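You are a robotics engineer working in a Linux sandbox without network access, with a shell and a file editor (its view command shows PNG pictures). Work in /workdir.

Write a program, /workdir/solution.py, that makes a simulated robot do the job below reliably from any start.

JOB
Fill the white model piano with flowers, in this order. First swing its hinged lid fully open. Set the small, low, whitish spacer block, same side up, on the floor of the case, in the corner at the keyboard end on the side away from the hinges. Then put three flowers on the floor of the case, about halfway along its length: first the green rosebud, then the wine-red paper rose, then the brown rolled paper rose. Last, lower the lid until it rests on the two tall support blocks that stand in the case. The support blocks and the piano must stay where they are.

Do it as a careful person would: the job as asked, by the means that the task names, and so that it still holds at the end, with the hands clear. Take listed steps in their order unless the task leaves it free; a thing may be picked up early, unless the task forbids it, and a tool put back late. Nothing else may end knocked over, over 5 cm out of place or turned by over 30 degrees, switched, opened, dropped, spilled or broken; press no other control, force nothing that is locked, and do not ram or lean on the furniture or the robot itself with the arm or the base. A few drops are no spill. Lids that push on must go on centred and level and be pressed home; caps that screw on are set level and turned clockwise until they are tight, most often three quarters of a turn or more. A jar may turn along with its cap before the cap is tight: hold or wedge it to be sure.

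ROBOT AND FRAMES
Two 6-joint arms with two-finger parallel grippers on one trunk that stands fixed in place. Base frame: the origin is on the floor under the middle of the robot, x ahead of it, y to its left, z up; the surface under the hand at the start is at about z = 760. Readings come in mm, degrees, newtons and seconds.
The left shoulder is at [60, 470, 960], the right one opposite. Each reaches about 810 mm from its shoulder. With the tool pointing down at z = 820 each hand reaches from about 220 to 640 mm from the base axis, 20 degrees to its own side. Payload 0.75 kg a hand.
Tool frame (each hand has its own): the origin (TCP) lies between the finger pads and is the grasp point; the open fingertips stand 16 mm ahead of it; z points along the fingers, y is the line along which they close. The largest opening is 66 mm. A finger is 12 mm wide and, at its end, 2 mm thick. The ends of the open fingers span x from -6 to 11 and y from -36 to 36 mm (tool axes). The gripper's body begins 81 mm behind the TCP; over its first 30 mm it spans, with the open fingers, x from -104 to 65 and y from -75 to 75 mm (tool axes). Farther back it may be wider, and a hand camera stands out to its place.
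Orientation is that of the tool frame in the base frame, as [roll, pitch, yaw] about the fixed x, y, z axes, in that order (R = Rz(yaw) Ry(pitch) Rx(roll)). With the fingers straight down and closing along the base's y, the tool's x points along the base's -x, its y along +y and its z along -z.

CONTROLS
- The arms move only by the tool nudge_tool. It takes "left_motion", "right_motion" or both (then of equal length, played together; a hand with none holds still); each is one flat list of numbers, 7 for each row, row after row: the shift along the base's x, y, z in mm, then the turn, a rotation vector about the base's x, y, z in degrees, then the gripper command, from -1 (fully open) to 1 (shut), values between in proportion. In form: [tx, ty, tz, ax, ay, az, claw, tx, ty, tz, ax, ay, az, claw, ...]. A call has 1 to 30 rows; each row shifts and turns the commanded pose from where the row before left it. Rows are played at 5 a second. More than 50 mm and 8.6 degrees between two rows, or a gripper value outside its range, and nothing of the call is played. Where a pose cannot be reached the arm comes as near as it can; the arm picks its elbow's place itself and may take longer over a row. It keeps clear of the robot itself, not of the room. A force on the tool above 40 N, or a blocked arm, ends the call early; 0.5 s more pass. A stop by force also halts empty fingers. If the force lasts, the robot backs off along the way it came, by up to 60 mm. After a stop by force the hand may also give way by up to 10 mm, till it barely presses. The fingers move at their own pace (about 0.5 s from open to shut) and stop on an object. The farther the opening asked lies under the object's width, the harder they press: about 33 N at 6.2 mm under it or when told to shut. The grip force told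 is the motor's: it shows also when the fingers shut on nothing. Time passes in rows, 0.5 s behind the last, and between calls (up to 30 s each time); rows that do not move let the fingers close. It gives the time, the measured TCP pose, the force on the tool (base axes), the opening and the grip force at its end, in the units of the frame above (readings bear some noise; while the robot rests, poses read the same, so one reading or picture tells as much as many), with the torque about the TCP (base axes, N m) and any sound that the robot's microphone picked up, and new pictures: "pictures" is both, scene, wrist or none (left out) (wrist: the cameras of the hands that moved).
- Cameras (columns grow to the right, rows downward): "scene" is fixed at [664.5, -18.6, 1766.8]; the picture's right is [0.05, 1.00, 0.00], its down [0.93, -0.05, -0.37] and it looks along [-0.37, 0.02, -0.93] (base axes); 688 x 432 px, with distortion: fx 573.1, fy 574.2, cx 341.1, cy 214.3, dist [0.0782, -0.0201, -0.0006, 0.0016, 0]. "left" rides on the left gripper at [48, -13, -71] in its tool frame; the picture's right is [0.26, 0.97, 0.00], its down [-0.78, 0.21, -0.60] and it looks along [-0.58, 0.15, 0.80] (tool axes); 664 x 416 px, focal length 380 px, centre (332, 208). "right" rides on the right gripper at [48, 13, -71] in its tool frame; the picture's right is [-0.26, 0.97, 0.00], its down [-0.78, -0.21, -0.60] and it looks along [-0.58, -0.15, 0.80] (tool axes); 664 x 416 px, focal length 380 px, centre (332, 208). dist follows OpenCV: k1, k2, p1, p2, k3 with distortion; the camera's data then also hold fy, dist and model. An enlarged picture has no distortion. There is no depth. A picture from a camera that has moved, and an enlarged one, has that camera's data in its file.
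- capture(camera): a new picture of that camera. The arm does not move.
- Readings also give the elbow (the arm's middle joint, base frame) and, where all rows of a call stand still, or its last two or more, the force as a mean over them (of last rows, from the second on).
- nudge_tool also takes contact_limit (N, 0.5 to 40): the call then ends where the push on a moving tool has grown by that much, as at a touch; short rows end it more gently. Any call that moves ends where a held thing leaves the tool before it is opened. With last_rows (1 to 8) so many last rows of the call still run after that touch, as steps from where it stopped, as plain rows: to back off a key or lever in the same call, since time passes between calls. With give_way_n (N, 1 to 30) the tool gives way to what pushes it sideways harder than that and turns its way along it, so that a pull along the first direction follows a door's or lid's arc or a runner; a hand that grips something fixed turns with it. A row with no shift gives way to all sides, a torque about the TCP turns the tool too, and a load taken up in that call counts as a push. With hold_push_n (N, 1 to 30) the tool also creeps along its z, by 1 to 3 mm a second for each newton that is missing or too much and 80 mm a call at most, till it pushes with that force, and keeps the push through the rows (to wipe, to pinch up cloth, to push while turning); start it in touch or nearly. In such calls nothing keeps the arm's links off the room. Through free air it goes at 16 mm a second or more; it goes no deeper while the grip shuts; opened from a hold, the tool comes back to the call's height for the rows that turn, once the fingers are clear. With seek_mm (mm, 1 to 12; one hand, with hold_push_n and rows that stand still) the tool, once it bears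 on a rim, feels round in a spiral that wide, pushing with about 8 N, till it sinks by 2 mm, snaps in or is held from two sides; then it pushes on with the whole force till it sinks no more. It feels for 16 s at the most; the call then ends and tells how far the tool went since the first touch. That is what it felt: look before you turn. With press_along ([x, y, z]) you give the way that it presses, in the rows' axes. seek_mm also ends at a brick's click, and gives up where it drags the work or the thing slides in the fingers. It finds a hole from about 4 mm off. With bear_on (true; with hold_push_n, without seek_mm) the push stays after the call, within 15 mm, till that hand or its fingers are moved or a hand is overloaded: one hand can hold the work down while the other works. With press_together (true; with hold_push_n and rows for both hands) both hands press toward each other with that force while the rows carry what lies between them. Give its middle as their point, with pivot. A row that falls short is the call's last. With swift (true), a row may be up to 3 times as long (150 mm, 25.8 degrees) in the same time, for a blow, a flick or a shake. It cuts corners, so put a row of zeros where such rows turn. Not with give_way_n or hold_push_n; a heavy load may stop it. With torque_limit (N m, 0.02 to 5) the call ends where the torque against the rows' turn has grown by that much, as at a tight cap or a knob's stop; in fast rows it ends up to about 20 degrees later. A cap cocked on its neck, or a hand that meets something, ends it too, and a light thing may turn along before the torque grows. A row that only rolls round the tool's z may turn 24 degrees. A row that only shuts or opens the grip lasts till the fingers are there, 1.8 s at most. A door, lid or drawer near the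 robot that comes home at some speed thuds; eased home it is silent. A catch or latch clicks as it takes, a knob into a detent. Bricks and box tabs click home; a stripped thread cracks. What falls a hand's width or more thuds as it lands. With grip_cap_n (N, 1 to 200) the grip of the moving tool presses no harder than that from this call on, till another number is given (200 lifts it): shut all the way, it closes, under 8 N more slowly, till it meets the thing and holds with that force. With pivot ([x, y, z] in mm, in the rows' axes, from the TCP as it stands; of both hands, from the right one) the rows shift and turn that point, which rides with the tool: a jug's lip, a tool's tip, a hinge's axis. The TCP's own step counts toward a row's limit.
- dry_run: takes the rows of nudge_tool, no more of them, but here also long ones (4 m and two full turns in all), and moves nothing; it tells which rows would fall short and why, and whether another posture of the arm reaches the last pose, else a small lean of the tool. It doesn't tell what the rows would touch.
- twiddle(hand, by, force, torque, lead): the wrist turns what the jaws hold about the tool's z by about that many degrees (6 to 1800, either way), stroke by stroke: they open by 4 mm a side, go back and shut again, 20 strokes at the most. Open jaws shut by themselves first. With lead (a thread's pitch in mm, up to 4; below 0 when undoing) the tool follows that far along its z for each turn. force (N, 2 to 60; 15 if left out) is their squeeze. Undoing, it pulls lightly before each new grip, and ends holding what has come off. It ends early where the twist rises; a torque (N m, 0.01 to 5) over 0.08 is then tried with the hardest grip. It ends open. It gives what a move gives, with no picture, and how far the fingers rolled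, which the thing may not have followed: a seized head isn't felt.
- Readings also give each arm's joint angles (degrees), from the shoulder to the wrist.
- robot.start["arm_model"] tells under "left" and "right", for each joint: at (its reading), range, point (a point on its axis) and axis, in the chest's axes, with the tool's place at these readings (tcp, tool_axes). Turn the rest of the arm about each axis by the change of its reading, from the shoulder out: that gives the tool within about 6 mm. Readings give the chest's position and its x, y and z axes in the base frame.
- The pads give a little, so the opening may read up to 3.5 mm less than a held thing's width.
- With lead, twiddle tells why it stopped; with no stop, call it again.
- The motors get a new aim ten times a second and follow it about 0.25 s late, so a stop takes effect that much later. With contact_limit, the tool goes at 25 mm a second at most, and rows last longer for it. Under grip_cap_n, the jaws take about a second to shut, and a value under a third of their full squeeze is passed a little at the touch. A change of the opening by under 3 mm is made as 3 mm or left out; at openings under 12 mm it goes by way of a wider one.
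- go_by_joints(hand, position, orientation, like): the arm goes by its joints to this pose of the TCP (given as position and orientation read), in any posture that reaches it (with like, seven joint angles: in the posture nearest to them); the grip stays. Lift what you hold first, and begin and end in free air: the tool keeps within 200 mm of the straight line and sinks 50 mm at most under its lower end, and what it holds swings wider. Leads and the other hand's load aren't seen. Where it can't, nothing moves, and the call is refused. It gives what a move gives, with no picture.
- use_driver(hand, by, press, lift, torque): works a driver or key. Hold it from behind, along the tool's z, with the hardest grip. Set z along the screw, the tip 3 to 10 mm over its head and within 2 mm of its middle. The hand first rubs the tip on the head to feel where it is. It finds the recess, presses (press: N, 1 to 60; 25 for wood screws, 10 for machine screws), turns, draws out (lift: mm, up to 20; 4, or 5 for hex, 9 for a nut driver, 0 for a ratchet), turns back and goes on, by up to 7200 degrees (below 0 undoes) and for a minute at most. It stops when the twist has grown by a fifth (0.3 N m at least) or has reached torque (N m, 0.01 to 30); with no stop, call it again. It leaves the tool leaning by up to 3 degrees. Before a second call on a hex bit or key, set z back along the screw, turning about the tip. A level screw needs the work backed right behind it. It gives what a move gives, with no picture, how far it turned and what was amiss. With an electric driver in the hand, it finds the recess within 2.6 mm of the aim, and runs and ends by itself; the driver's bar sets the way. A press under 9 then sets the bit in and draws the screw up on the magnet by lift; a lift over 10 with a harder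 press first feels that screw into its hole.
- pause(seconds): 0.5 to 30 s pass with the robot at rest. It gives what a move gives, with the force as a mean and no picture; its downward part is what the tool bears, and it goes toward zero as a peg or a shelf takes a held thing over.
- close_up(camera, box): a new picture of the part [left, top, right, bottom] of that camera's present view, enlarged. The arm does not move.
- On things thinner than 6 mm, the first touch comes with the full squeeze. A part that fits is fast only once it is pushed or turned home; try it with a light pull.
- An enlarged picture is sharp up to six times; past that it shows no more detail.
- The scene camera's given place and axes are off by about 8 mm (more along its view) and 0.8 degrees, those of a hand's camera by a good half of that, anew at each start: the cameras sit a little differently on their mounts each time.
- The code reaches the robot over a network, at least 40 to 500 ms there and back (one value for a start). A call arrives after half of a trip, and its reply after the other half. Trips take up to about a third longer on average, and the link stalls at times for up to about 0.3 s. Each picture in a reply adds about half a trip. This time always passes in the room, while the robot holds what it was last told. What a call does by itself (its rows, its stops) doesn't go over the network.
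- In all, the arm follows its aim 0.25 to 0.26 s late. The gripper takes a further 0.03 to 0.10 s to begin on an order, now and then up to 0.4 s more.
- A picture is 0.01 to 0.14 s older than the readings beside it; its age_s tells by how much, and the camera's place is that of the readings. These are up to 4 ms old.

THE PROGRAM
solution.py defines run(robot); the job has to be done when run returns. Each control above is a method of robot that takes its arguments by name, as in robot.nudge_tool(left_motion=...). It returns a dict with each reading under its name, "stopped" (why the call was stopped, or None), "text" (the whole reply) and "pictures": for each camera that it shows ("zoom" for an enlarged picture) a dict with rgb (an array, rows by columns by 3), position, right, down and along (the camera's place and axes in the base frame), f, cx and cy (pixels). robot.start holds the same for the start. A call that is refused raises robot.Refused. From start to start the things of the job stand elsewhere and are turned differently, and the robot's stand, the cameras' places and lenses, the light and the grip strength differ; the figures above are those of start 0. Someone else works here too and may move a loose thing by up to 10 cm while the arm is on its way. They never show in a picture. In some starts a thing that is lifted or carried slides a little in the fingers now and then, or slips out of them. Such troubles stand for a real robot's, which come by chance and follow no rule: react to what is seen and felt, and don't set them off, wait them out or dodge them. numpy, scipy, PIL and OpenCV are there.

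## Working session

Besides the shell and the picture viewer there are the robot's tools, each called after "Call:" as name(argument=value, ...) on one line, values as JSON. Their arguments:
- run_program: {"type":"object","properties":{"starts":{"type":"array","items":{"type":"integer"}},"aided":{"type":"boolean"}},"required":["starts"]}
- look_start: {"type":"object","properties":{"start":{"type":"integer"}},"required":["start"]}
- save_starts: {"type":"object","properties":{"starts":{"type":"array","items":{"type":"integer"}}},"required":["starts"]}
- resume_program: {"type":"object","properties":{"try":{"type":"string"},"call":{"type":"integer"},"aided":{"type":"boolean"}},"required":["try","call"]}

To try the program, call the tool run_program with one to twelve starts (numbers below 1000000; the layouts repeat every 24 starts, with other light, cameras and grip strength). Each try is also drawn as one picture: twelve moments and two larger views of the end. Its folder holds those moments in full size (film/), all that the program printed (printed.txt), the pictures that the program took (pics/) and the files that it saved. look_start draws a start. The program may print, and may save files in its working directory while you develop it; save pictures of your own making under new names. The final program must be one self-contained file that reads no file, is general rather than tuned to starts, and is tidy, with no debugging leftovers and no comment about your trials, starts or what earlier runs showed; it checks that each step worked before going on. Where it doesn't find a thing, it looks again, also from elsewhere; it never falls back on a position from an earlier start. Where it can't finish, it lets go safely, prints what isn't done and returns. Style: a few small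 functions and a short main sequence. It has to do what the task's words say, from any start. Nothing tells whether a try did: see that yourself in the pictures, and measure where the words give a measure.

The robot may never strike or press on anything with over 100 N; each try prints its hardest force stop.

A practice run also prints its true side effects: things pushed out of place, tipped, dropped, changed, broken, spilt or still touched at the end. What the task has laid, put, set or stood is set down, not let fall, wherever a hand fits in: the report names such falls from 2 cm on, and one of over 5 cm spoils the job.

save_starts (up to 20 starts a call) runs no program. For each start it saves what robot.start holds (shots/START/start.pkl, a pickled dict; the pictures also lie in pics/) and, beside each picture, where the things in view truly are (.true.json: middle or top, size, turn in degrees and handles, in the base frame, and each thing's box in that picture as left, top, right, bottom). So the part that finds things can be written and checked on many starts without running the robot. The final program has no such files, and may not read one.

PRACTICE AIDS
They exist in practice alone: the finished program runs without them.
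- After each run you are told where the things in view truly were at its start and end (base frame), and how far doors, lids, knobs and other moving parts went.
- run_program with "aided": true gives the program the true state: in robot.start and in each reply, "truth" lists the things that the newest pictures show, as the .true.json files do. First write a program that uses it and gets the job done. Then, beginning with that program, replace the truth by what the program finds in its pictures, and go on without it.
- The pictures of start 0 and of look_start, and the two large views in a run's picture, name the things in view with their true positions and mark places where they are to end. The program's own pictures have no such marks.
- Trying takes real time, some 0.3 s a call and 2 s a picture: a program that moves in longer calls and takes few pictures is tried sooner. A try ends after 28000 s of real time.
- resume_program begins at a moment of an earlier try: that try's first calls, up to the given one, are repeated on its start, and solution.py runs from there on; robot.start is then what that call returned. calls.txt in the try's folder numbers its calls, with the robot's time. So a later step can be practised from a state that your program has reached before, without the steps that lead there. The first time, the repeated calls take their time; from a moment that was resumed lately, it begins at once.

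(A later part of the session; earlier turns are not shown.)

```bash
cd /workdir && cat src/10_base.py src/20_room.py src/25_sight.py
```

```text
"""Fill the model piano with flowers.

All places are in the piano's frame, in mm: the origin lies on the table under
the piano's middle, x points away from the hinges, y from the keyboard to the
tail and z up. The scene camera finds that frame from the lid's outline and maps
the table's grain. Each hand finds its true pose from that grain and learns from
it how its readings err. A hand's pose is that of the point between its fingertips.
"""
from collections import namedtuple
from functools import partial
from itertools import accumulate, islice

import cv2
import numpy as np
from scipy.ndimage import map_coordinates
from scipy.optimize import differential_evolution, least_squares
from scipy.spatial.transform import Rotation

# The piano's shape. The lid's outline is given as (distance from the hinge, y).
HINGE = np.array([-78.3, 0.0, 97.0])
FLOOR, RIM = 75.0, 97.0
LID_SHUT, LID_OPEN, LID_WIDTH = 12.0, 96.0, 152.6
LID = np.array([
    (0, -88.3), (152.6, -88.3), (152.6, -48), (151.5, -42), (148, -35.5), (142, -30),
    (133, -24), (124, -17), (118, -10), (115, -4), (114, 3), (114, 60), (113, 72),
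    (110, 84), (105, 95), (98, 104), (90, 111), (80, 115), (68, 117.5), (53, 118.3),
    (40, 117), (28, 113.5), (17, 107), (8, 98), (2.5, 88), (0.3, 78)])
HINGE_TABS = [(-15, -55), (-15, -43), (-15, 37), (-15, 49)]
CASE, WALL = LID + HINGE[:2], 3.3
KEYBOARD = np.array([(-77, -117), (75, -117), (75, -88), (-77, -88)])
SUPPORTS, SUPPORT = [(2.3, -58.7), (2.3, 62.2)], (28.0, 23.5, 36.0)

# The robot's build.
TABLE_IN_BASE = 760.0
UPPER_ARM, FOREARM, KINK = 305.85, 300.0, np.radians(11.23)
TIP_FROM_TCP = np.array([3.3, 0.0, 16.0])
TIP_FROM_WRIST = TIP_FROM_TCP + [0, 0, 199.7]
WIDEST = 66.0
# The hand's body: from and to along its x, half width, from and to behind the fingertips.
HAND_BOXES = [(-33, 33, 75, 87, 115), (-107, 0, 25, 95, 140), (0, 62, 35, 80, 120), (-35, 35, 35, 87, 260)]
JOINT_LOW = np.radians([-110, -40, 36, -110, 14, -168])
JOINT_HIGH = np.radians([110, 66, 150, 110, 120, 168])
JOINT_SLACK = np.radians([0.1, 1.08, 0.35, 0.06, 0.14, 0.08])

# Handling: the distance from which a hand looks before it closes in, the room that is
# ample round it, and the opening and least tilt with which it swings the lid.
HOVER, AMPLE, LID_JAWS, LID_TILT = 45.0, 9.0, 52.0, 38

# The maps of the table: a fine one of its grain and a coarse one of its top.
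CELL, MAP_CORNER, MAP_SIZE = 0.6, np.array([-450.0, -240.0]), (1280, 960)
TOP_CELL, TOP_CORNER, TOP_SIZE = 3.0, np.array([-480.0, -345.0]), (300, 240)
UP = np.array([0.0, 0.0, 1.0])


class Trouble(Exception):
    """A step did not work."""


# ---------------------------------------------------------------- geometry

def turn(vector):
    return cv2.Rodrigues(np.asarray(vector, float))[0]


def turn_vector(matrix):
    return Rotation.from_matrix(matrix).as_rotvec()


def about_y(angle):
    return turn([0, angle, 0])


def about_z(angle):
    return turn([0, 0, angle])


def hand_axes(yaw, lean=0.0, bank=0.0):
    """Fingers down, the camera on the side of yaw; lean tips the fingers away
    from the camera's side and bank tips them along their closing line (degrees)."""
    upright = Rotation.from_euler("ZYX", [yaw, lean, bank], degrees=True)
    return upright.as_matrix() @ np.diag([1.0, -1.0, -1.0])


def lid_axes(angle):
    """Columns: outward along the lid, along the hinge, out of the lid's top."""
    return about_y(-np.radians(angle))


def along_outline(polygon, step):
    """Points along an anticlockwise polygon, and their outward normals."""
    points, normals = [], []
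    for a, b in zip(polygon, np.roll(polygon, -1, 0)):
        length = np.linalg.norm(b - a)
        count = max(1, round(length / step))
        points += [a + (b - a) * (i + 0.5) / count for i in range(count)]
        normals += [np.array([b[1] - a[1], a[0] - b[0]]) / length] * count
    return np.array(points), np.array(normals)


def at_height(points, z):
    points = np.asarray(points, float)[..., :2]
    return np.concatenate([points, np.full_like(points[..., :1], z)], -1)


def lid_edge(angle, step):
    points, normals = along_outline(LID, step)
    axes = lid_axes(angle)
    return HINGE + at_height(points, 3) @ axes.T, at_height(normals, 0) @ axes.T


# ---------------------------------------------------------------- pictures

class View:
    """A picture with its camera's place and axes (rows: right, down, along)."""

    def __init__(self, picture, place=None, axes=None):
        self.lens = np.array([[picture["f"], 0, picture["cx"] - 0.5],
                              [0, picture.get("fy", picture["f"]), picture["cy"] - 0.5],
                              [0, 0, 1]])
        self.rgb = np.ascontiguousarray(picture["rgb"], np.uint8)
        if picture.get("dist") is not None:
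            self.rgb = cv2.undistort(self.rgb, self.lens, np.array(picture["dist"], float))
        self.size = np.array(self.rgb.shape[1::-1])
        told = np.array([picture["right"], picture["down"], picture["along"]])
        self.place = np.array(picture["position"] if place is None else place, float)
        self.axes = Rotation.from_matrix(told).as_matrix() if axes is None else axes

    def project(self, points):
        q = (np.asarray(points, float) - self.place) @ (self.lens @ self.axes).T
        return q[..., :2] / np.maximum(q[..., 2:], 1e-3)

    def shows(self, points):
        pixels = self.project(points)
        return ((pixels > 1) & (pixels < self.size - 2)).all(-1)

    def locate(self, pixels, z):
        """Where the rays through these pixels reach the height z."""
        rays = at_height(pixels, 1) @ np.linalg.inv(self.lens).T @ self.axes
        return self.place + rays * (z - self.place[2]) / rays[..., 2:]

    def colours(self, points):
        """The picture's colours at a two-dimensional array of points."""
        pixels = np.clip(self.project(points), -9, 9999).astype(np.float32)
        return cv2.remap(self.rgb, pixels, None, cv2.INTER_CUBIC, borderMode=cv2.BORDER_REPLICATE)

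    def from_above(self, corner, size, z, cell=CELL):
        """The picture laid onto the level z (columns x, rows y), and where it is valid."""
        grid = at_height(corner + cell * np.indices(size).T, z)
        return self.colours(grid), self.shows(grid)


def blur(image, sigma):
    return cv2.GaussianBlur(image, (0, 0), sigma)


def lightness(rgb):
    return np.log(cv2.cvtColor(rgb, cv2.COLOR_RGB2GRAY).astype(np.float32) + 8)


def grain(rgb):
    """The fine pattern of a surface, freed of light and shade."""
    light = lightness(rgb)
    fine = blur(light, 1.2) - blur(light, 4)
    return fine / np.sqrt(blur(fine * fine, 5) + 1e-5)


# ---------------------------------------------------------------- piano and table

def search_piano(view):
    """The piano's rough place and turn in the base frame, from the lid's outline."""
    corner, size, cell = np.array([100.0, -600.0]), (400, 480), 2.5
    level = TABLE_IN_BASE + RIM + 16
    rgb, valid = view.from_above(corner, size, level, cell)
    slope = np.dstack(np.gradient(blur(lightness(rgb), 1.5))[::-1])
    slope *= valid[..., None] / (np.linalg.norm(slope, axis=2, keepdims=True) + 0.03)
    points, normals = lid_edge(LID_SHUT, 4)
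    slant = view.axes[2, :2] / view.axes[2, 2]
    best = (-np.inf,)
    for yaw in np.radians(np.arange(0, 360, 3)):
        p, n = points @ about_z(yaw).T, normals @ about_z(yaw).T
        spots = p[:, :2] - (p[:, 2:] + TABLE_IN_BASE - level) * slant
        columns, rows = (np.round(spots / cell).astype(int) + 64).T
        pattern = np.zeros((129, 129, 2), np.float32)
        pattern[rows, columns] = -n[:, :2]
        _, score, _, spot = cv2.minMaxLoc(cv2.matchTemplate(slope, pattern, cv2.TM_CCORR))
        if score > best[0]:
            best = score, at_height(corner + cell * (np.array(spot) + 64), TABLE_IN_BASE), yaw
    return best[1], about_z(best[2])


def align_to_lid(view):
    """Shift and turn the view's camera till the shut lid's outline fits its picture.
    Returns the share of the outline that lies on an edge."""
    (points, normals), steps = lid_edge(LID_SHUT, 2), np.arange(-100, 101) / 4
    middle, rows = points.mean(0), np.arange(len(points))
    effects = np.c_[normals[:, :2], (normals * (points - middle)).sum(1), np.cross(points, normals)[:, 2]]
    for spread in np.outer((1, 0.15), (7, 7, 0.04, 0.05)):
        grey = view.colours(points[:, None] + normals[:, None] * steps[:, None]).mean(2)
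        fall = -np.gradient(cv2.GaussianBlur(grey, (13, 1), 2), axis=1) / np.median(grey[:, :80])
        edges = np.tanh(np.sqrt(fall.clip(0) / 0.03))

        def under(x):
            return map_coordinates(edges, [rows, 100 - 4 * effects @ x], order=1)

        x = differential_evolution(lambda x: -under(x).mean(), np.c_[-spread, spread],
                                   strategy="rand1bin", popsize=25, tol=1e-3, seed=0, polish=False).x
        view.place = about_z(x[3]) @ (view.place + x[2] * (view.place - middle)) + at_height(x, 0)
        view.axes = view.axes @ about_z(x[3]).T
    return (under(x) > 0.35).mean()


def camera_from(points, pixels, view):
    """The camera place and axes, near the view's, that show the points at these pixels."""
    _, spin, shift = cv2.solvePnP(points, pixels, view.lens, None,
                                  turn_vector(view.axes).reshape(3, 1),
                                  (-view.axes @ view.place).reshape(3, 1), True)
    return (-turn(spin).T @ shift).ravel(), turn(spin)


def summit(before, top, after):
    return 0.5 * (before - after) / min(before - 2 * top + after, -1e-6)


class TableMap:
    """The table's grain as the scene camera sees it."""

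    def __init__(self, views):
        self.grain = np.zeros(MAP_SIZE[::-1], np.float32)
        for view in views:
            rgb, valid = view.from_above(MAP_CORNER, MAP_SIZE, 0)
            self.grain[valid] = grain(rgb)[valid]

    def matches(self, view, reach, step, least, half=16):
        """Points of the table and the view's pixels that show them."""
        rgb, valid = view.from_above(MAP_CORNER, MAP_SIZE, 0)
        seen, rim, pairs = grain(rgb), half + reach, []
        valid = cv2.erode((valid & (self.grain != 0)).astype(np.uint8), np.ones((2 * half,) * 2))
        below = (view.place[:2] - MAP_CORNER) / CELL
        for y in range(rim, MAP_SIZE[1] - rim, step):
            for x in range(rim, MAP_SIZE[0] - rim, step):
                if not valid[y, x] or CELL * np.hypot(*(below - (x, y))) > 2 * view.place[2]:
                    continue
                fit = cv2.matchTemplate(self.grain[y - rim:y + rim, x - rim:x + rim],
                                        seen[y - half:y + half, x - half:x + half],
                                        cv2.TM_CCOEFF_NORMED)
                _, top, _, (i, j) = cv2.minMaxLoc(fit)
                if top > least and 0 < min(i, j) and max(i, j) < 2 * reach:
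                    pairs.append([(x + i - reach + summit(*fit[j, i - 1:i + 2]),
                                   y + j - reach + summit(*fit[j - 1:j + 2, i])), (x, y)])
        pairs = at_height(MAP_CORNER + CELL * np.reshape(pairs, (-1, 2, 2)), 0)
        return pairs[:, 0], view.project(pairs[:, 1])

    def register(self, view, twists=(0,)):
        """Give the view its true camera pose. Returns the matches, or None if it can't."""
        place, axes = view.place, view.axes
        step = int(np.clip(place[2] / 8, 12, 30))
        for twist in twists:
            view.place, view.axes = place, axes @ about_z(np.radians(twist))
            for reach, least, slack in ((70, 0.4, 1.5), (8, 0.55, 0.6), (3, 0.65, 0.4)):
                points, pixels = self.matches(view, reach, step, least)
                if len(points) < 12:
                    break
                _, agree = cv2.findHomography(view.locate(pixels, 0)[:, :2], points[:, :2],
                                              cv2.RANSAC, slack)
                if agree is None or agree.sum() < (10 if reach > 3 else 20):
                    break
                points, pixels = points[agree.ravel() > 0], pixels[agree.ravel() > 0]
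                view.place, view.axes = camera_from(points, pixels, view)
                if np.linalg.norm(view.place - place) > 80:
                    break
            else:
                return points, pixels
        view.place, view.axes = place, axes
        return None


class TableTop:
    """Where the table's top is and where it is bare, by its colour in the scene camera's view."""

    def __init__(self, view):
        grid = at_height(TOP_CORNER + TOP_CELL * np.indices(TOP_SIZE).T, 0)
        tint, shown = tints(view.colours(grid), 0.8), in_sight(view, grid, LID_SHUT)
        tint -= np.median(tint[shown & (np.linalg.norm(grid, axis=2) < 160)], axis=0)
        other = (np.abs(tint[..., :2].sum(2)) > 0.17) | (np.abs(tint[..., 2]) > 0.8)
        bare = cv2.medianBlur((~(shown & other)).astype(np.uint8), 3)
        self.rooms = TOP_CELL * cv2.distanceTransform(bare, cv2.DIST_L2, 5)
        self.mask = cv2.morphologyEx(bare, cv2.MORPH_CLOSE,
                                     cv2.getStructuringElement(cv2.MORPH_ELLIPSE, (25, 25))) > 0

    @staticmethod
    def cells(points):
        cells = np.clip(np.round((points[..., :2] - TOP_CORNER) / TOP_CELL), 0, np.subtract(TOP_SIZE, 1))
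        return cells[..., 1].astype(int), cells[..., 0].astype(int)

    def holds(self, points):
        return self.mask[self.cells(points)]

    def bare_round(self, points):
        return self.rooms[self.cells(points)]


class Scene:
    """The fixed camera, placed in the piano's frame."""

    def __init__(self, robot):
        self.robot = robot
        for _ in range(3):
            self.whole = View(robot.capture(camera="scene")["pictures"]["scene"])
            told_place, told_axes = self.whole.place, self.whole.axes
            origin, axes = search_piano(self.whole)
            self.whole.place, self.whole.axes = (told_place - origin) @ axes, told_axes @ axes
            self.lid_view = self.look_at((-10, 10, RIM + 16))
            if self.align() > 0.55:
                break
        else:
            raise Trouble("the piano was not found")
        self.base_axes = self.whole.axes.T @ told_axes
        self.base_place = self.whole.place - self.base_axes @ told_place
        self.base_place[2] = -TABLE_IN_BASE
        self.tiles = list(self.survey())
        self.table, self.top = TableMap(self.tiles), TableTop(self.whole)

    def align(self):
        share = align_to_lid(self.lid_view)
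        self.whole.place, self.whole.axes = self.lid_view.place, self.lid_view.axes
        return share

    def look_at(self, point, cell=CELL):
        """A close-up round the point, with pixels of about this size."""
        whole = self.whole
        depth = (point - whole.place) @ whole.axes[2]
        size = np.round(whole.size / np.clip(depth / whole.lens[0, 0] / cell, 1, 6))
        corner = np.clip(np.round(whole.project(point) - size / 2), 0, whole.size - size)
        reply = self.robot.close_up(camera="scene", box=[int(v) for v in (*corner, *(corner + size))])
        return View(reply["pictures"]["zoom"], whole.place, whole.axes)

    def survey(self):
        """Close-ups of the table all round the piano."""
        for x in (170, 0, -170, -320):
            for y in (-70, 110):
                yield self.look_at((x, y, 0))

    def level(self, hand_views):
        """Take out the camera's tilt: only a level map agrees with the hands' pictures."""
        place = self.whole.place
        found = [(view, self.table.register(view, (0, -4, 4, -8, 8))) for view in hand_views]

        def misfit(tilt):
            errors = [0.1 * tilt]
            for view, (points, pixels) in (pair for pair in found if pair[1]):
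                rays = (points - place) @ turn(np.radians([*tilt, 0])).T
                points = place - rays * place[2] / rays[:, 2:]
                view.place, view.axes = camera_from(points, pixels, view)
                errors.append((view.project(points) - pixels).ravel())
            return np.concatenate(errors)

        level = misfit(np.zeros(2))
        slopes = np.column_stack([misfit(step) - level for step in np.eye(2)])
        tilt = np.linalg.lstsq(slopes, -level, rcond=None)[0]
        righting = turn(np.radians([*tilt, 0]))
        self.lid_view.place, self.lid_view.axes = righting @ place, self.whole.axes @ righting.T
        self.align()
        for tile in self.tiles:
            tile.place, tile.axes = self.whole.place, self.whole.axes
        self.table, self.top = TableMap(self.tiles), TableTop(self.whole)


# ---------------------------------------------------------------- things and room

# size: length, width and height. hue: redness and yellowness against the ground.
# squeeze: the grip's force. parting: how much the fingers open to let go. goal: where it goes.
Kind = namedtuple("Kind", "name size hue squeeze parting goal")
SPACER = Kind("spacer block", (28, 23.5, 16), None, 10, 7, (41, -55))
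BUD = Kind("green rosebud", (26, 26, 26), (0.0, 0.28), 4, 12, (-39, -22))
RED = Kind("wine-red paper rose", (39, 29, 28), (0.25, 0.06), 4, 15, (-31, 22))
ROLLED = Kind("rolled paper rose", (24, 24, 15), (0.08, 0.23), 4, 9, (-8, -8))
KINDS = (SPACER, BUD, RED, ROLLED)

# Where a thing's middle may end: in the case's corner, or halfway along it.
CORNER, HALFWAY = ((31, -74), (58, -45)), ((-66, -35), (2, 41))

# foot: the point under its middle. yaw: the direction of its length, in degrees.
Thing = namedtuple("Thing", "kind foot yaw")


def in_place(thing):
    low, high = CORNER if thing.kind is SPACER else HALFWAY
    return thing.foot[2] == FLOOR and (low < thing.foot[:2]).all() and (thing.foot[:2] < high).all()


def prism(polygon, low, high, step=4.0):
    """Points on the sides of an upright prism."""
    ring = along_outline(np.array(polygon, float), step)[0]
    return np.vstack([at_height(ring, z) for z in np.arange(high, low, -12.0)])


def rectangle(middle, length, width, yaw=0.0):
    corners = np.array([(-1, -1), (1, -1), (1, 1), (-1, 1)]) * (length, width) / 2
    return middle[:2] + corners @ about_z(np.radians(yaw))[:2, :2].T


def inside(polygon, points):
    """Whether points lie within a polygon, seen from above."""
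    x, y, crossings = points[..., 0], points[..., 1], 0
    for (x0, y0), (x1, y1) in zip(polygon, np.roll(polygon, -1, 0)):
        if y0 != y1:
            crossings = crossings + (((y0 > y) != (y1 > y)) & (x < x0 + (y - y0) * (x1 - x0) / (y1 - y0)))
    return crossings % 2 == 1


def piano_points(lid_angle):
    """Points on the case, keyboard, support blocks and lid."""
    grid = np.mgrid[0:LID_WIDTH:8, -88:120:8].reshape(2, -1).T
    sheet = np.vstack([grid[inside(LID, grid)], along_outline(LID, 4)[0], HINGE_TABS])
    outer, normals = along_outline(CASE, 3)
    return np.vstack([
        prism(CASE, 30, RIM, 6), at_height(outer - WALL * normals, RIM),
        at_height(outer - WALL * normals, FLOOR + 10), prism(KEYBOARD, 30, FLOOR + 10, 6),
        *[prism(rectangle(np.array(middle), *SUPPORT[:2]), FLOOR, FLOOR + SUPPORT[2]) for middle in SUPPORTS],
        *[HINGE + at_height(sheet, face) @ lid_axes(lid_angle).T for face in (0, 6)]])


def thing_points(thing):
    length, width, height = thing.kind.size
    if thing.kind is SPACER:
        return prism(rectangle(thing.foot, length, width, thing.yaw), thing.foot[2], thing.foot[2] + height)
    angles = np.radians(np.arange(0, 360, 15))
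    ring = np.c_[length * np.cos(angles), width * np.sin(angles)] / 2
    shell = np.vstack([at_height(ring * size, height * level) for size, level in ((1, 0.3), (1, 0.7), (0.6, 1))])
    return thing.foot + shell @ about_z(np.radians(thing.yaw)).T


# ---------------------------------------------------------------- seeing things

def in_sight(view, points, lid_angle):
    """Whether the view shows these points, over the table or in the case, past the piano."""
    rays, shown = view.place - points, view.shows(points)

    def at_level(z):
        return points + rays * (z - points[..., 2:]) / rays[..., 2:]

    if points[..., 2].mean() >= FLOOR:
        shown &= inside(CASE, points) & inside(CASE, at_level(RIM))
        for middle in SUPPORTS:
            shown &= ~inside(rectangle(middle, *SUPPORT[:2]), at_level(FLOOR + SUPPORT[2]))
    else:
        for outline, z in ((CASE, RIM), (CASE, FLOOR), (CASE, 50), (KEYBOARD, FLOOR), (KEYBOARD, 50)):
            if view.place[2] > z + 5:
                shown &= ~inside(outline * 1.03, at_level(z))
    eye, spots = (view.place - HINGE) @ lid_axes(lid_angle), (points - HINGE) @ lid_axes(lid_angle)
    share = spots[..., 2:] / (spots[..., 2:] - eye[2])
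    return shown & ~(inside(LID, spots + share * (eye - spots)) & (spots[..., 2] * eye[2] < 0))


def tints(rgb, sigma=1.5):
    """Redness, yellowness and lightness."""
    red, green, blue = cv2.split(np.log(blur(rgb.astype(np.float32), sigma) + 8))
    return np.dstack([red - green, green - blue, green])


def square_grid(half):
    return np.mgrid[-half:half + 1, -half:half + 1].T


def flower_scores(tint, shown, hue):
    """How much each pixel has of the hue, and how like a round patch of it its surroundings are."""
    radii = np.linalg.norm(square_grid(22), axis=2)
    disc, ring = radii <= 12, (radii > 16) & (radii < 22)
    share = shown * np.clip(tint[..., :2] @ hue / (hue @ hue) * 3 - 0.6, 0, 1)
    mean = cv2.filter2D(tint * shown[..., None], -1, disc / disc.sum())
    off_hue = np.arctan2(mean[..., 1], mean[..., 0]) - np.arctan2(hue[1], hue[0])
    roundness = cv2.filter2D(share, -1, disc / disc.sum() - 1.5 * ring / ring.sum())
    return share, roundness * np.exp(-(off_hue / 0.27) ** 4)


def find_flower(view, kind, foot, reach, visible):
    """What is most like the flower within reach of foot: (likeness, Thing)."""
    middle = foot + UP * kind.size[2] / 2
    for span in (reach, 8):
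        offsets = square_grid(span + 22)
        facing = Rotation.align_vectors([view.place - middle], [UP])[0].as_matrix()
        grid = middle + offsets @ facing[:, :2].T
        level = view.locate(view.project(grid), middle[2])
        shown = visible(level)
        if shown.sum() < 600:
            return 0.0, None
        tint = tints(view.colours(grid))
        tint -= np.median(tint[shown & (tint[..., 2] > np.percentile(tint[shown, 2], 70) - 0.7)], axis=0)
        share, score = flower_scores(tint, shown, np.array(kind.hue))
        score *= np.abs(offsets).max(2) <= span
        body = (np.linalg.norm(offsets - offsets.reshape(-1, 2)[score.argmax()], axis=2) < 20) & (share > 0.5)
        if score.max() < 0.15 or body.sum() < 100:
            return 0.0, None
        moments = cv2.moments(cv2.convexHull(level[body][:, :2].astype(np.float32)))
        middle = np.array([moments["m10"] / moments["m00"], moments["m01"] / moments["m00"], middle[2]])
    yaw = np.degrees(np.arctan2(2 * moments["mu11"], moments["mu20"] - moments["mu02"])) / 2
    return score.max(), Thing(kind, at_height(middle, foot[2]), yaw)


def rectangle_scores(light, a, b):
    """How sharp the edges of a rectangle with these half sides are round each pixel, and how smooth it is within."""
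    down, across = np.abs(np.gradient(blur(light, 0.8)))
    ends, sides = cv2.blur(across, (1, 2 * b - 5)), cv2.blur(down, (2 * a - 5, 1))
    edges = np.roll(ends, a, 1) * np.roll(ends, -a, 1) * np.roll(sides, b, 0) * np.roll(sides, -b, 0)
    return np.abs(edges) ** 0.25 / (10 * cv2.blur(across + down, (2 * a - 7, 2 * b - 7)) + 0.1)


def find_block(view, kind, foot, reach, visible):
    """What is most like the block's top within reach of foot: (likeness, Thing)."""
    (length, width, height), yaw = kind.size, 0
    for cell, span, twists in ((1.0, reach, np.r_[0:180:6]), (0.5, 3, np.r_[-6:7:1.5, 84:97:1.5])):
        shown, options = visible(foot + at_height(square_grid(span), height)), []
        if not shown.any():
            return 0.0, None
        offsets = at_height(cell * square_grid(round((1.42 * span + 18) / cell)), height)
        for angle in yaw + twists:
            grid = foot + offsets @ about_z(np.radians(angle)).T
            score = rectangle_scores(lightness(view.colours(grid)), round(length / 2 / cell), round(width / 2 / cell))
            cells = np.clip(np.round(grid - foot).astype(int) + span + 1, 0, 2 * span + 2)
            score *= np.pad(shown, 1)[cells[..., 1], cells[..., 0]]
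            options.append((score.max(), grid.reshape(-1, 3)[score.argmax()], angle))
        likeness, top, yaw = max(options, key=lambda option: option[0])
        foot = at_height(top, foot[2])
    return likeness, Thing(kind, foot, yaw)


def lid_angle_in(view, expected):
    """The angle at which the lid's outline lies best on the edges in the view."""
    slopes = np.dstack(np.gradient(blur(lightness(view.rgb), 1.2))[::-1])
    outline, normals = along_outline(LID, 2)
    free, quarter = outline[:, 0] > 40, np.array([[0, 1], [-1, 0]])
    outline, onward = outline[free], (outline + normals @ quarter)[free]

    def fit(angle, face):
        points, nexts = (HINGE + at_height(p, face) @ lid_axes(angle).T for p in (outline, onward))
        shown = view.shows(points)
        pixels = view.project(points[shown])
        across = (view.project(nexts[shown]) - pixels) @ quarter
        columns, rows = np.round(pixels).astype(int).T
        return np.sqrt(np.abs((slopes[rows, columns] * across).sum(1)) / np.linalg.norm(across, axis=1)).sum()

    return max(np.arange(LID_SHUT - 1, LID_OPEN + 1.6, 0.25),
               key=lambda angle: (fit(angle, 0) + fit(angle, 3)) * (1.2 if abs(angle - expected) < 2 else 1))
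```

```bash
cd /workdir && cat dev/x11.py dev/r4.py dev/trace.py dev/logger.py dev/show.sh dev/build.py dev/ed.py
```

```text
import json as _json
_N={SPACER:'low spacer block',BUD:'green rosebud',RED:'wine-red paper rose',ROLLED:'rolled paper rose'}
def truth(kind):
    p=[t for t in _LOG[0][2]['truth'] if t['name']=='model piano'][0]
    for l in _LOG[::-1]:
        for t in l[2].get('truth') or []:
            if t['name']==_N[kind]: return (np.array(t['centre'])-[*p['centre'][:2],760])@about_z(np.radians(p['yaw'])),t['yaw']+135+90,t['tilt']
def run(robot):
    j=Job(robot);j.survey();a=j.main;j.use(a);kind=RED
    rng=np.random.default_rng(int(abs(truth(RED)[0][0])*100));F=open('trials.jsonl','w')
    feet=list(islice(j.bare_feet(np.array([135,-30,0]),RED),60));pts=j.obstacles([RED])
    home=max(feet,key=lambda f:min(room_beside(pts,f),50)-.1*np.linalg.norm(f-(135,-30,0)));j.things.pop(kind,0)
    wf=lambda:[a.width,_LOG[-1][2]['right_grasp_force'],_LOG[-1][2]['time']]
    for n in range(20):
      try:
        c,yaw,tilt=truth(kind);foot=at_height(c,0)
        for _ in range(200):
            lean=int(rng.choice([-25,0,15,30,30]));tw=rng.uniform(-25,25);off=rng.uniform(-3,3);h=rng.uniform(2,6);cap=1;floor=0
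            mid=0 if lean>0 else 180 if lean else 90
            hy=(yaw+tw-mid+90)%180+mid-90;ax=hand_axes(hy,lean)
            pose=c+ax[:,2]*(c[2]-h)/-ax[2,2]+off*at_height(ax[:,0],0)/np.cos(np.radians(lean))**2,ax
            if a.reaches(pose,drawn_back(pose,HOVER),raised(pose,40)) and a.clearance(pts,a.solve(*pose),48)>4: break
        else: say('stuck');break
        a.opening=48;j.travel(a,drawn_back(pose,HOVER))
        a.look()
        if np.linalg.norm(truth(kind)[0]-c)>2: continue
        a.settle(drawn_back(pose,28),3);a.slide(drawn_back(pose,1),step=6);a.settle(pose,1.5)
        def state():
            p,ax=a.pose();c,y,t=truth(kind);return dict(rel=((c-p)@ax).round(1).tolist(),h=round(p[2],1),tw=round((np.degrees(np.arctan2(ax[0,1],-ax[1,1]))-y+90)%180-90),tilt=t,wf=wf())
        T=dict(n=n,lean=lean,cap=cap,floor=floor,side=int(np.cos(np.radians(hy-yaw))>0),s=[state()],res='held')
        try:
            T['p']=[];a.opening=0;t0=wf()[2]
            for i in range(6):
                a.send(np.array([[0]*5+[.2*(-1)**i]]),**({} if i else dict(grip_cap_n=cap)));T['p'].append([round(wf()[2]-t0,1)]+wf())
            T['s']+=[state()]*4
            a.slide(raised(pose,12),step=7);T['s'].append(state())
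            y2=(rng.uniform(-25,25)+(hy-truth(kind)[1]+90)%180-90)+(0 if abs((hy+180)%360-180)<90 else 180)
            ax2=hand_axes(y2,lean);p2=at_height(home,c[2])-ax2@np.array(T['s'][-1]['rel']),ax2
            if not a.reaches(p2,raised(p2,40)): p2=pose
            a.slide(raised(p2,12),step=4);T['s'].append(state())
            a.slide(raised(p2,max(1,3-p2[0][2])),step=4)
        except Trouble as t: T['res']=str(t)[30:90]
        _b.print(_json.dumps(T),file=F,flush=True)
        a.grip(48,4);a.slide(raised(a.pose(),35))
      except Trouble as t: say('R',n,t)
import json,sys,glob,numpy as np
for d in sorted(glob.glob('../runs/'+sys.argv[1])):
    print(d);T=[json.loads(l) for l in open(d+'/trials.jsonl')]
    for t in T[int(sys.argv[2]):int(sys.argv[3])]:
        s=t['s'];a=s[0]
        print(f"{t['n']:2} L{t['lean']} c{t['cap']} h{a['h']:.1f} x{a['rel'][0]:.0f} tw{a['tw']} t{a['tilt']}|",*[f"{p[0]:g}>{p[1]:.1f}/{p[2]:.1f}" for p in t.get('p',[])[-6:]],'|',*[f"{x['wf'][0]:.1f}/{x['wf'][1]:.0f}" for x in (s[2:3]+s[-1:])],f"|x{s[-1]['rel'][0]:.0f}",'' if t['res']=='held' else 'LOST')

# ---- dev trace
print=lambda *a:(_b.print(*a),say('PRINT',*a))
_N={SPACER:'low spacer block',BUD:'green rosebud',RED:'wine-red paper rose',ROLLED:'rolled paper rose'}
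def _true(kind):
    for l in _LOG[::-1]:
        for t in l[2].get('truth') or []:
            if t['name']==_N[kind]:
                p=[t for t in _LOG[0][2]['truth'] if t['name']=='model piano'][0]
                return f"TRUE {(np.array(t['centre'])-[*p['centre'][:2],760])@about_z(np.radians(p['yaw']))} tilt {t['tilt']}"
    return ''
def _show(o):
    if isinstance(o,Kind): return o.name[:6]
    if isinstance(o,Thing): return f'{o.foot} {o.yaw:.0f} {_true(o.kind)}'
    if isinstance(o,Hold): return f'{o.foot} yaw {o.yaw:.0f} lean {o.lean} open {o.opening:.0f} room {o.room:.1f}'
    if isinstance(o,Arm): return o.side
    if isinstance(o,(float,np.floating)): return f'{o:.2f}'
    if isinstance(o,(bool,np.bool_,int)) or o is None: return str(o)
    if type(o) is tuple: return ' '.join(map(_show,o))
    return ''
def _trace(f,when=lambda:True):
    def g(*a,**k):
        t=_time.process_time();r=f(*a,**k)
        if when(): say(f.__name__,_show(a),'->',_show(r),f'({_time.process_time()-t:.0f}s)')
        return r
    return g
import sys as _sys
_from=lambda *n:(lambda:_sys._getframe(2).f_code.co_name in n)
for _n in('find','look_by_hand','free_hands','survey','bring_near'): setattr(Job,_n,_trace(getattr(Job,_n)))
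Job.match=_trace(Job.match,_from('close_in'));Arm.find_mount=_trace(Arm.find_mount)
plan_grasp=_trace(plan_grasp,_from('close_in'));best_release=_trace(best_release,_from('set_down'));lid_angle_in=_trace(lid_angle_in)

# ---- dev logger
import pickle as _pickle, traceback as _tb, builtins as _b, time as _time
np.set_printoptions(suppress=True,linewidth=200,precision=1)
_OUT=open('out.txt','w');_LOG=[];_NOTES=[]
def say(*a): _b.print(f'[{len(_LOG)-1}]',*a,file=_OUT,flush=True)
def keep(tag,obj): _NOTES.append((len(_LOG)-1,tag,dict(obj.__dict__) if isinstance(obj,View) else obj))
class _Rec:
    def __init__(s,r): s._r=r;s.start=r.start;s.Refused=r.Refused;_LOG.append(('start',{},r.start))
    def __getattr__(s,n):
        def f(**k):
            r=getattr(s._r,n)(**k);_LOG.append((n,k,r))
            x=[l for l in r['text'].split('\n') if not l.startswith(('stops so far','stopped in','left_','right_','chest','time','left joints','right joints')) and 'times; it has' not in l and l.strip()]
            if x and n!='capture': say('TEXT',x)
            return r
        return f
_learn=Arm.learn
def _l(s,view,j):
    p=s.pose(j)[0];c=view.place.copy();ok=_learn(s,view,j)
    say('  look',s.side,ok,'cam surprise',view.place-c,'tip',s.pose(j)[0],'moved',s.pose(j)[0]-p,'res',s.camera(j,s.errors)[0]-view.place);keep('wrist',view);return ok
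Arm.learn=_l
_look_at=Scene.look_at
def _la(s,*a,**k):
    v=_look_at(s,*a,**k);keep('zoom',v);return v
Scene.look_at=_la
_follow=Arm.follow
def _f(s,path,*a,**k):
    try: _follow(s,path,*a,**k)
    finally: say('  move',s.side,len(path),'to',s.pose(path[-1])[0],'err',s.pose()[0]-s.pose(path[-1])[0],'q',np.degrees(s.joints).round(),'F',_LOG[-1][2].get(s.side+'_ft_force'),'w',s.width)
Arm.follow=_f
def _wrap(fn):
    def run(robot):
        t=_time.time()
        try: fn(_Rec(robot))
        except Exception: say(_tb.format_exc());raise
        finally: say('real',round(_time.time()-t),'cpu',round(_time.process_time()));_pickle.dump((_LOG,_NOTES),open('log.pkl','wb'))
    return run
# show.sh RUNDIRGLOB [from] [to] [all]
cd /workdir; for d in runs/$1; do echo "== $d"; awk -v a=${2:-0} -v b=${3:-9999} '{n=substr($1,2)+0} n>=a&&n<=b' $d/out.txt | { [ -n "$4" ] && cat || grep -v '  move\|  look'; } | grep -v "TEXT \['stop" | sed 's/(right hand)//; s/; the commanded pose is now the measured one//; s/TRUE/T/; s/ (.s)$//; s/  */ /g' | awk '/plan_grasp/{sub(/plan_grasp.*->/,"plan ->")}1' | cut -c1-170; done | grep -v "out of reach" | head -${N:-70}
import sys,glob
s=''.join(open(f).read() for f in sorted(glob.glob('/workdir/src/*.py')))
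if len(sys.argv)>1: s+=open('/workdir/dev/logger.py').read()+''.join(open(f).read() for f in sys.argv[1:])+'\nrun=_wrap(run)\n'
else: s=s.rstrip()+'\n'
open('/workdir/solution.py','w').write(s);compile(s,'solution.py','exec')
open('/workdir/dev/sol.py','w').write(''.join(open(f).read() for f in sorted(glob.glob('/workdir/src/*.py'))))
def ed(name,*pairs):
    import glob
    p,=glob.glob(f'/workdir/src/{name}*');s=open(p).read()
    for a,b in zip(pairs[::2],pairs[1::2]):
        if isinstance(a,tuple):
            i=s.index(a[0]);j=s.index(a[1],i) if a[1] else len(s);s=s[:i]+b+s[j:]
        else:
            assert s.count(a)==1,(s.count(a),a);s=s.replace(a,b)
    open(p,'w').write(s)
```

```bash
cd /workdir/dev && python3 -c "
import json
for l in open('../runs/030_start41/trials.jsonl'): print(json.loads(l)['res'])
" | sort | uniq -c; python3 r4.py '030_start37' 0 8 | cut -c1-170
sed -i 's/cap=1;floor=0/cap=4;floor=21.5/; s/T\[.p.\]=\[\];a.opening=0;/T["p"]=[];a.opening=floor;/' x11.py; grep -n "floor" x11.py | cut -c1-150; cd .. && python3 dev/build.py dev/x11.py
```

```text
      7  goal
      3 held
../runs/030_start37
 0 L30 c1 h7.2 x-2 tw13 t0| 1.5>29.0/0.1 3.2>21.1/2.0 4>21.1/2.4 4.9>21.1/2.2 5.7>21.1/2.2 6.6>21.1/1.7 | 21.1/2 21.1/2 |x-3 
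 1 L15 c1 h3.8 x1 tw12 t0| 1.3>32.2/0.1 2.2>26.6/1.1 3>26.4/0.4 3.8>26.4/0.3 4.7>26.4/0.7 5.5>26.4/0.7 | 26.4/1 26.4/1 |x2 
 2 L-25 c1 h4.5 x-1 tw-24 t0| 0.8>38.4/0.0 1.6>26.9/1.0 3.2>22.1/7.3 4.5>21.8/2.4 5.3>21.8/2.4 6.2>21.8/2.1 | 21.8/2 21.8/2 |x-2 
 3 L30 c1 h4.1 x-1 tw-20 t0| 1.8>26.9/3.4 2.6>25.9/0.8 4.2>19.4/8.8 5.6>18.7/3.5 6.4>18.7/3.7 7.3>18.7/3.9 | 18.7/4 18.7/4 |x-0 
 4 L-25 c1 h6.1 x-1 tw-22 t0| 1.3>32.6/0.0 2.2>24.0/1.3 4>18.5/0.4 4.8>18.7/3.4 5.7>18.7/3.4 6.5>18.7/3.0 | 18.7/3 18.7/3 |x-1 
 5 L15 c1 h3.5 x-3 tw-15 t0| 1.3>32.9/0.1 2.2>24.2/1.4 3.2>22.8/9.2 4>20.2/3.6 4.9>19.9/2.8 5.7>19.9/3.0 | 19.9/3 19.9/3 |x-4 
 6 L15 c1 h3.9 x0 tw-6 t0| 1.4>34.8/0.1 2.2>25.0/7.1 3.5>22.6/1.1 4.4>22.6/1.2 5.2>22.6/1.2 6>22.6/1.2 | 22.6/1 22.6/1 |x0 
 7 L-25 c1 h6.7 x-1 tw-21 t0| 1.1>32.4/0.0 1.9>24.0/1.0 3.3>19.9/0.5 4.2>19.7/2.0 5.1>19.7/1.7 5.9>19.7/2.4 | 19.7/2 19.7/3 |x-1 
19:            lean=int(rng.choice([-25,0,15,30,30]));tw=rng.uniform(-25,25);off=rng.uniform(-3,3);h=rng.uniform(2,6);cap=4;floor=21.5
31:        T=dict(n=n,lean=lean,cap=cap,floor=floor,side=int(np.cos(np.radians(hy-yaw))>0),s=[state()],res='held')
33:            T["p"]=[];a.opening=floor;t0=wf()[2]
```

```bash
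cd /workdir && grep -c "floor=21.5" solution.py && ls runs | tail -3
```

```text
1
030_start37
030_start41
030_start42
```

Call:
run_program(starts=[37,29,42,27], aided=true)

```text
start 37: the program ran to its end; ended at 496 s after 284 calls; force stops 0; side effects: rose wine broken; picture: runs/031_start37/film.png
truly, at the start (base frame, mm): piano lid middle [499.0, -68.0, 873.0], turned to 11.9 degrees (shut 12.0, open 96.0); low spacer block middle [434.0, -204.0, 768.0], turned -72.0 degrees; piano case front corner top [415.0, -68.0, 835.0], turned -135.0 degrees; green rosebud middle [330.0, -89.0, 773.0], turned 175.0 degrees; piano case top [513.0, -57.0, 835.0], turned -135.0 degrees; wine-red paper rose middle [380.0, -134.0, 774.0], turned 150.0 degrees; rolled paper rose middle [484.0, 109.0, 768.0], turned -99.0 degrees; tall support block middle [530.0, -124.0, 853.0], turned -135.0 degrees; model piano middle [488.0, -78.0, 808.0], turned -135.0 degrees
truly, at the end (base frame, mm): piano lid middle [499.0, -68.0, 873.0], turned to 11.9 degrees (shut 12.0, open 96.0); low spacer block middle [434.0, -204.0, 768.0], turned -72.0 degrees; piano case front corner top [415.0, -68.0, 835.0], turned -135.0 degrees; green rosebud middle [330.0, -89.0, 773.0], turned 175.0 degrees; piano case top [513.0, -57.0, 835.0], turned -135.0 degrees; wine-red paper rose middle [363.0, -170.0, 774.0], turned 161.0 degrees; rolled paper rose middle [484.0, 109.0, 768.0], turned -99.0 degrees; tall support block middle [445.0, -38.0, 853.0], turned -135.0 degrees; model piano middle [488.0, -78.0, 808.0], turned -135.0 degrees; sanding block middle [530.0, -361.0, 775.0], turned -45.0 degrees; wooden craft stick middle [682.0, -110.0, 761.0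], turned -49.0 degrees; large wooden heart middle [741.0, -261.0, 761.0], turned -130.0 degrees
truly, parts that move: piano lid turns from 12 (shut) to 96 (open) degrees: 11.9 at the start, 11.9 to 11.9 on the way, 11.9 at the end

start 29: the program ran to its end; ended at 91 s after 52 calls; force stops 0; side effects: rose wine broken; picture: runs/031_start29/film.png
truly, at the start (base frame, mm): piano lid middle [534.0, -33.0, 873.0], turned to 11.9 degrees (shut 12.0, open 96.0); low spacer block middle [485.0, -165.0, 768.0], turned 101.0 degrees; piano case front corner top [450.0, -32.0, 835.0], turned -135.0 degrees; green rosebud middle [368.0, -47.0, 773.0], turned 15.0 degrees; piano case top [549.0, -22.0, 835.0], turned -135.0 degrees; wine-red paper rose middle [441.0, -124.0, 774.0], turned 103.0 degrees; rolled paper rose middle [578.0, 168.0, 768.0], turned 41.0 degrees; tall support block middle [480.0, -3.0, 853.0], turned -135.0 degrees; tall support block middle [566.0, -88.0, 853.0], turned -135.0 degrees; model piano middle [523.0, -42.0, 808.0], turned -135.0 degrees
truly, at the end (base frame, mm): piano lid middle [534.0, -33.0, 873.0], turned to 11.9 degrees (shut 12.0, open 96.0); low spacer block middle [485.0, -165.0, 768.0], turned 101.0 degrees; green rosebud middle [368.0, -47.0, 773.0], turned 15.0 degrees; piano case top [549.0, -22.0, 835.0], turned -135.0 degrees; wine-red paper rose middle [461.0, -115.0, 774.0], turned 79.0 degrees; rolled paper rose middle [578.0, 168.0, 768.0], turned 41.0 degrees; model piano middle [523.0, -42.0, 808.0], turned -135.0 degrees; tall support block middle [480.0, -3.0, 853.0], turned -135.0 degrees; tall support block middle [566.0, -88.0, 853.0], turned -135.0 degrees; sanding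 block middle [566.0, -325.0, 775.0], turned -45.0 degrees; wooden craft stick middle [718.0, -74.0, 761.0], turned -49.0 degrees; large wooden heart middle [777.0, -225.0, 761.0], turned -130.0 degrees; art brush middle [717.0, -372.0, 765.0], turned -45.0 degrees; art brush middle [737.0, -352.0, 765.0], turned -45.0 degrees; art brush middle [757.0, -332.0, 765.0], turned -45.0 degrees; sponge middle [682.0, -449.0, 776.0]
truly, parts that move: piano lid turns from 12 (shut) to 96 (open) degrees: 11.9 at the start, 11.9 to 11.9 on the way, 11.9 at the end

start 42: the program ran to its end; ended at 545 s after 312 calls; force stops 0; side effects: rose wine broken; picture: runs/031_start42/film.png
truly, at the start (base frame, mm): piano lid middle [499.0, -68.0, 873.0], turned to 11.9 degrees (shut 12.0, open 96.0); low spacer block middle [444.0, -185.0, 768.0], turned 27.0 degrees; green rosebud middle [311.0, -24.0, 773.0], turned -125.0 degrees; piano case top [513.0, -57.0, 835.0], turned -135.0 degrees; wine-red paper rose middle [359.0, -154.0, 774.0], turned 131.0 degrees; rolled paper rose middle [503.0, 159.0, 768.0], turned -149.0 degrees; tall support block middle [445.0, -38.0, 853.0], turned -135.0 degrees; tall support block middle [530.0, -124.0, 853.0], turned -135.0 degrees; model piano middle [488.0, -78.0, 808.0], turned -135.0 degrees
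truly, at the end (base frame, mm): piano lid middle [499.0, -68.0, 873.0], turned to 11.9 degrees (shut 12.0, open 96.0); low spacer block middle [444.0, -185.0, 768.0], turned 27.0 degrees; piano case front corner top [415.0, -68.0, 835.0], turned -135.0 degrees; green rosebud middle [311.0, -24.0, 773.0], turned -125.0 degrees; piano case top [513.0, -57.0, 835.0], turned -135.0 degrees; wine-red paper rose middle [349.0, -126.0, 774.0], turned 150.0 degrees; rolled paper rose middle [503.0, 159.0, 768.0], turned -149.0 degrees; tall support block middle [445.0, -38.0, 853.0], turned -135.0 degrees; model piano middle [488.0, -78.0, 808.0], turned -135.0 degrees; sanding block middle [530.0, -361.0, 775.0], turned -45.0 degrees; wooden craft stick middle [682.0, -109.0, 761.0], turned -49.0 degrees; large wooden heart middle [741.0, -261.0, 761.0], turned -130.0 degrees
truly, parts that move: piano lid turns from 12 (shut) to 96 (open) degrees: 11.9 at the start, 11.9 to 11.9 on the way, 11.9 at the end

start 27: the program ran to its end; ended at 533 s after 301 calls; force stops 0; side effects: rose wine broken; picture: runs/031_start27/film.png
truly, at the start (base frame, mm): piano lid middle [499.0, -68.0, 873.0], turned to 11.9 degrees (shut 12.0, open 96.0); low spacer block middle [448.0, -224.0, 768.0], turned 167.0 degrees; green rosebud middle [288.0, -83.0, 773.0], turned 94.0 degrees; piano case top [513.0, -57.0, 835.0], turned -135.0 degrees; wine-red paper rose middle [344.0, -129.0, 774.0], turned -21.0 degrees; rolled paper rose middle [551.0, 86.0, 768.0], turned 123.0 degrees; tall support block middle [530.0, -124.0, 853.0], turned -135.0 degrees; model piano middle [488.0, -78.0, 808.0], turned -135.0 degrees
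truly, at the end (base frame, mm): piano lid middle [499.0, -68.0, 873.0], turned to 11.9 degrees (shut 12.0, open 96.0); low spacer block middle [448.0, -224.0, 768.0], turned 167.0 degrees; piano case top [513.0, -57.0, 835.0], turned -135.0 degrees; wine-red paper rose middle [376.0, -147.0, 774.0], turned -69.0 degrees; rolled paper rose middle [551.0, 86.0, 768.0], turned 123.0 degrees; model piano middle [488.0, -78.0, 808.0], turned -135.0 degrees; tall support block middle [530.0, -124.0, 853.0], turned -135.0 degrees; sanding block middle [530.0, -361.0, 775.0], turned -45.0 degrees; wooden craft stick middle [682.0, -110.0, 761.0], turned -49.0 degrees; large wooden heart middle [741.0, -261.0, 761.0], turned -130.0 degrees; art brush middle [721.0, -368.0, 765.0], turned -45.0 degrees
truly, parts that move: piano lid turns from 12 (shut) to 96 (open) degrees: 11.9 at the start, 11.9 to 11.9 on the way, 11.9 at the end
```

```bash
cd /workdir/dev && python3 r4.py '031_start29' 0 20 | cut -c1-170; python3 r4.py '031_start37' 0 20 | cut -c1-170; python3 r4.py '031_start42' 0 12 | cut -c1-170; grep -h "R \|stuck" ../runs/031_start29/out.txt | head
```

```text
../runs/031_start29
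 0 L30 c4 h5.9 x-2 tw13 t0| 1.6>35.0/0.2 2.7>24.5/2.0 4.3>21.7/0.5 5.4>21.7/0.1 6.5>21.7/0.9 7.5>21.7/0.1 | 21.7/0 21.7/0 |x-4 LOST
 1 L30 c4 h7.3 x-0 tw3 t0| 2.2>24.1/3.7 | 47.6/0 |x-0 LOST
../runs/031_start37
 0 L30 c4 h7.1 x-2 tw13 t0| 1.3>31.9/0.0 2.2>24.2/2.9 3.5>22.1/1.5 4.3>22.3/1.7 5.2>22.3/1.7 6>22.3/1.5 | 22.3/2 22.3/1 |x0 
 1 L15 c4 h3.0 x0 tw12 t0| 1>35.3/0.0 1.9>26.9/2.4 3.2>21.6/1.2 4>22.3/2.3 4.9>22.3/2.4 5.7>22.3/2.1 | 22.3/2 22.3/3 |x0 
 2 L-25 c4 h4.0 x-1 tw-24 t0| 1.9>25.4/5.5 | 48.2/0 |x-1 LOST
 3 L30 c4 h4.9 x2 tw-15 t0| 1.8>22.8/0.4 2.7>20.2/1.6 3.5>20.2/0.9 4.3>20.2/1.0 5.2>20.2/1.8 6>20.2/1.0 | 20.2/1 20.2/1 |x3 
 4 L30 c4 h3.6 x-1 tw-19 t0| 1.3>32.2/0.0 2.2>21.8/5.4 3>20.6/1.4 3.9>20.6/0.8 4.7>20.6/0.8 5.5>20.6/1.2 | 20.6/1 20.6/1 |x1 
 5 L-25 c4 h3.9 x0 tw-22 t0| 2.2>21.8/5.2 3>20.6/1.7 3.8>20.4/1.1 4.7>20.4/0.5 5.5>20.4/1.5 6.3>20.4/1.1 | 20.4/1 20.4/2 |x1 
 6 L15 c4 h3.8 x-3 tw-15 t0| 0.8>37.4/0.0 1.6>25.4/0.1 | 47.5/0 |x-3 LOST
 7 L15 c4 h3.2 x1 tw-15 t0| 1.4>32.4/0.0 2.2>22.3/4.8 | 48.2/0 |x1 LOST
 8 L15 c4 h5.7 x0 tw-21 t0| 0.9>38.2/0.1 1.7>26.2/0.0 2.6>21.1/1.8 3.4>20.9/1.2 4.3>20.9/0.6 5.1>20.9/0.7 | 20.9/1 20.9/1 |x0 
 9 L15 c4 h4.0 x-2 tw-12 t0| 0.9>38.9/0.0 1.7>26.9/0.1 2.5>21.6/1.9 3.4>21.6/1.3 4.2>21.6/0.9 5>21.6/0.8 | 21.6/1 21.6/1 |x-2 
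10 L15 c4 h5.4 x-0 tw1 t0| 0.9>38.4/0.0 1.7>26.4/0.1 2.5>21.6/1.9 3.4>21.4/1.6 4.2>21.4/1.6 5>21.4/1.3 | 21.4/1 21.4/1 |x1 
11 L-25 c4 h5.2 x0 tw-21 t0| 0.8>38.4/0.1 2.1>21.8/3.7 3>20.9/1.3 3.8>20.9/1.2 4.6>20.9/1.0 5.5>20.9/1.0 | 20.9/1 20.9/1 |x0 
12 L0 c4 h5.6 x-1 tw-15 t0| 1.3>31.9/0.1 2.2>21.8/4.5 3>20.9/1.7 3.8>20.9/1.9 4.7>20.9/1.2 5.5>20.9/0.8 | 20.9/1 20.9/1 |x-1 
13 L30 c4 h6.2 x3 tw-24 t0| 1.3>31.7/0.0 2.2>21.6/5.1 3.5>21.6/0.0 4.3>21.6/0.0 5.2>21.6/0.0 6>21.6/0.0 | 21.6/0 21.6/0 |x20 
14 L0 c4 h2.4 x-1 tw-15 t0| 0.8>37.7/0.1 1.6>24.0/1.2 2.5>21.4/1.4 3.3>21.4/1.8 4.2>21.4/1.0 5>21.4/1.3 | 21.4/1 21.4/1 |x-1 
15 L0 c4 h3.1 x-2 tw-3 t0| 0.9>39.4/0.0 1.7>25.2/0.2 2.5>21.8/1.1 3.4>21.8/1.1 4.2>21.8/0.9 5.1>21.8/1.0 | 21.8/1 21.8/1 |x-2 LOST
16 L-25 c4 h6.2 x-3 tw16 t0| 1.1>33.8/0.1 1.9>24.0/3.0 | 47.8/0 |x-3 LOST
17 L30 c4 h7.1 x1 tw10 t0| 0.9>37.9/0.1 1.8>24.0/3.5 | 47.8/0 |x1 LOST
18 L30 c4 h3.5 x-2 tw21 t0| 0.9>37.9/0.1 1.8>25.2/6.5 | 48.0/0 |x-2 LOST
19 L30 c4 h5.0 x0 tw22 t0| 1>34.8/0.1 1.8>23.0/0.5 | 47.8/0 |x0 LOST
../runs/031_start42
 0 L0 c4 h3.0 x3 tw-18 t0| 1.4>33.0/0.0 2.2>25.7/3.0 | 47.9/0 |x3 LOST
 1 L-25 c4 h3.6 x-2 tw25 t0| 1.8>28.1/5.2 3.5>25.3/2.5 5.2>24.3/1.8 6.1>24.1/2.0 6.9>24.1/1.9 7.8>24.1/2.0 | 24.1/2 24.1/2 |x-1 
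 2 L-25 c4 h5.4 x0 tw16 t0| 1.4>32.1/0.1 3.1>23.1/2.0 4.5>22.8/1.7 5.4>22.8/2.1 6.3>22.8/1.6 7.1>22.8/1.8 | 22.8/2 22.8/2 |x0 
 3 L30 c4 h4.5 x-2 tw23 t0| 0.9>37.7/0.2 1.8>26.9/3.2 3.2>22.1/9.1 | 47.8/0 |x-2 LOST
 4 L-25 c4 h4.2 x0 tw23 t0| 2.2>22.6/4.8 | 47.9/0 |x0 LOST
 5 L30 c4 h6.4 x3 tw23 t0| 1.7>27.2/0.0 2.6>21.9/1.7 3.4>21.6/1.0 4.3>21.6/1.3 5.2>21.6/1.9 6.1>21.6/0.9 | 21.6/1 21.6/0 |x3 
 6 L30 c4 h3.6 x-0 tw22 t0| 0.9>37.6/0.1 2>24.0/4.9 3.3>21.9/1.3 4.2>21.8/0.9 5.1>21.8/1.3 6.1>21.8/0.5 | 21.8/0 21.8/1 |x0 
 7 L30 c4 h7.0 x2 tw24 t0| 2.1>22.8/6.7 | 47.8/0 |x2 LOST
 8 L30 c4 h3.6 x3 tw22 t0| 1.3>31.6/0.1 2.4>21.9/7.0 3.2>21.9/1.5 4.1>21.9/0.9 5>21.9/0.8 5.9>21.9/0.9 | 21.9/1 21.9/1 |x3 
 9 L30 c4 h3.6 x2 tw18 t0| 0.8>38.4/0.1 1.9>24.3/2.3 3.2>21.6/1.0 4.1>21.6/1.4 5>21.6/1.4 5.8>21.6/0.7 | 21.6/1 21.6/1 |x2 
10 L30 c4 h3.7 x-4 tw18 t0| 1.4>32.6/0.0 2.2>22.3/4.1 | 47.6/0 |x-4 LOST
11 L-25 c4 h4.2 x-1 tw21 t0| 1.3>30.3/0.0 2.2>22.8/3.7 3.1>21.8/1.0 3.9>21.8/1.5 4.8>21.8/1.1 5.7>21.8/1.8 | 21.8/2 21.8/1 |x-1 
[52] stuck
```

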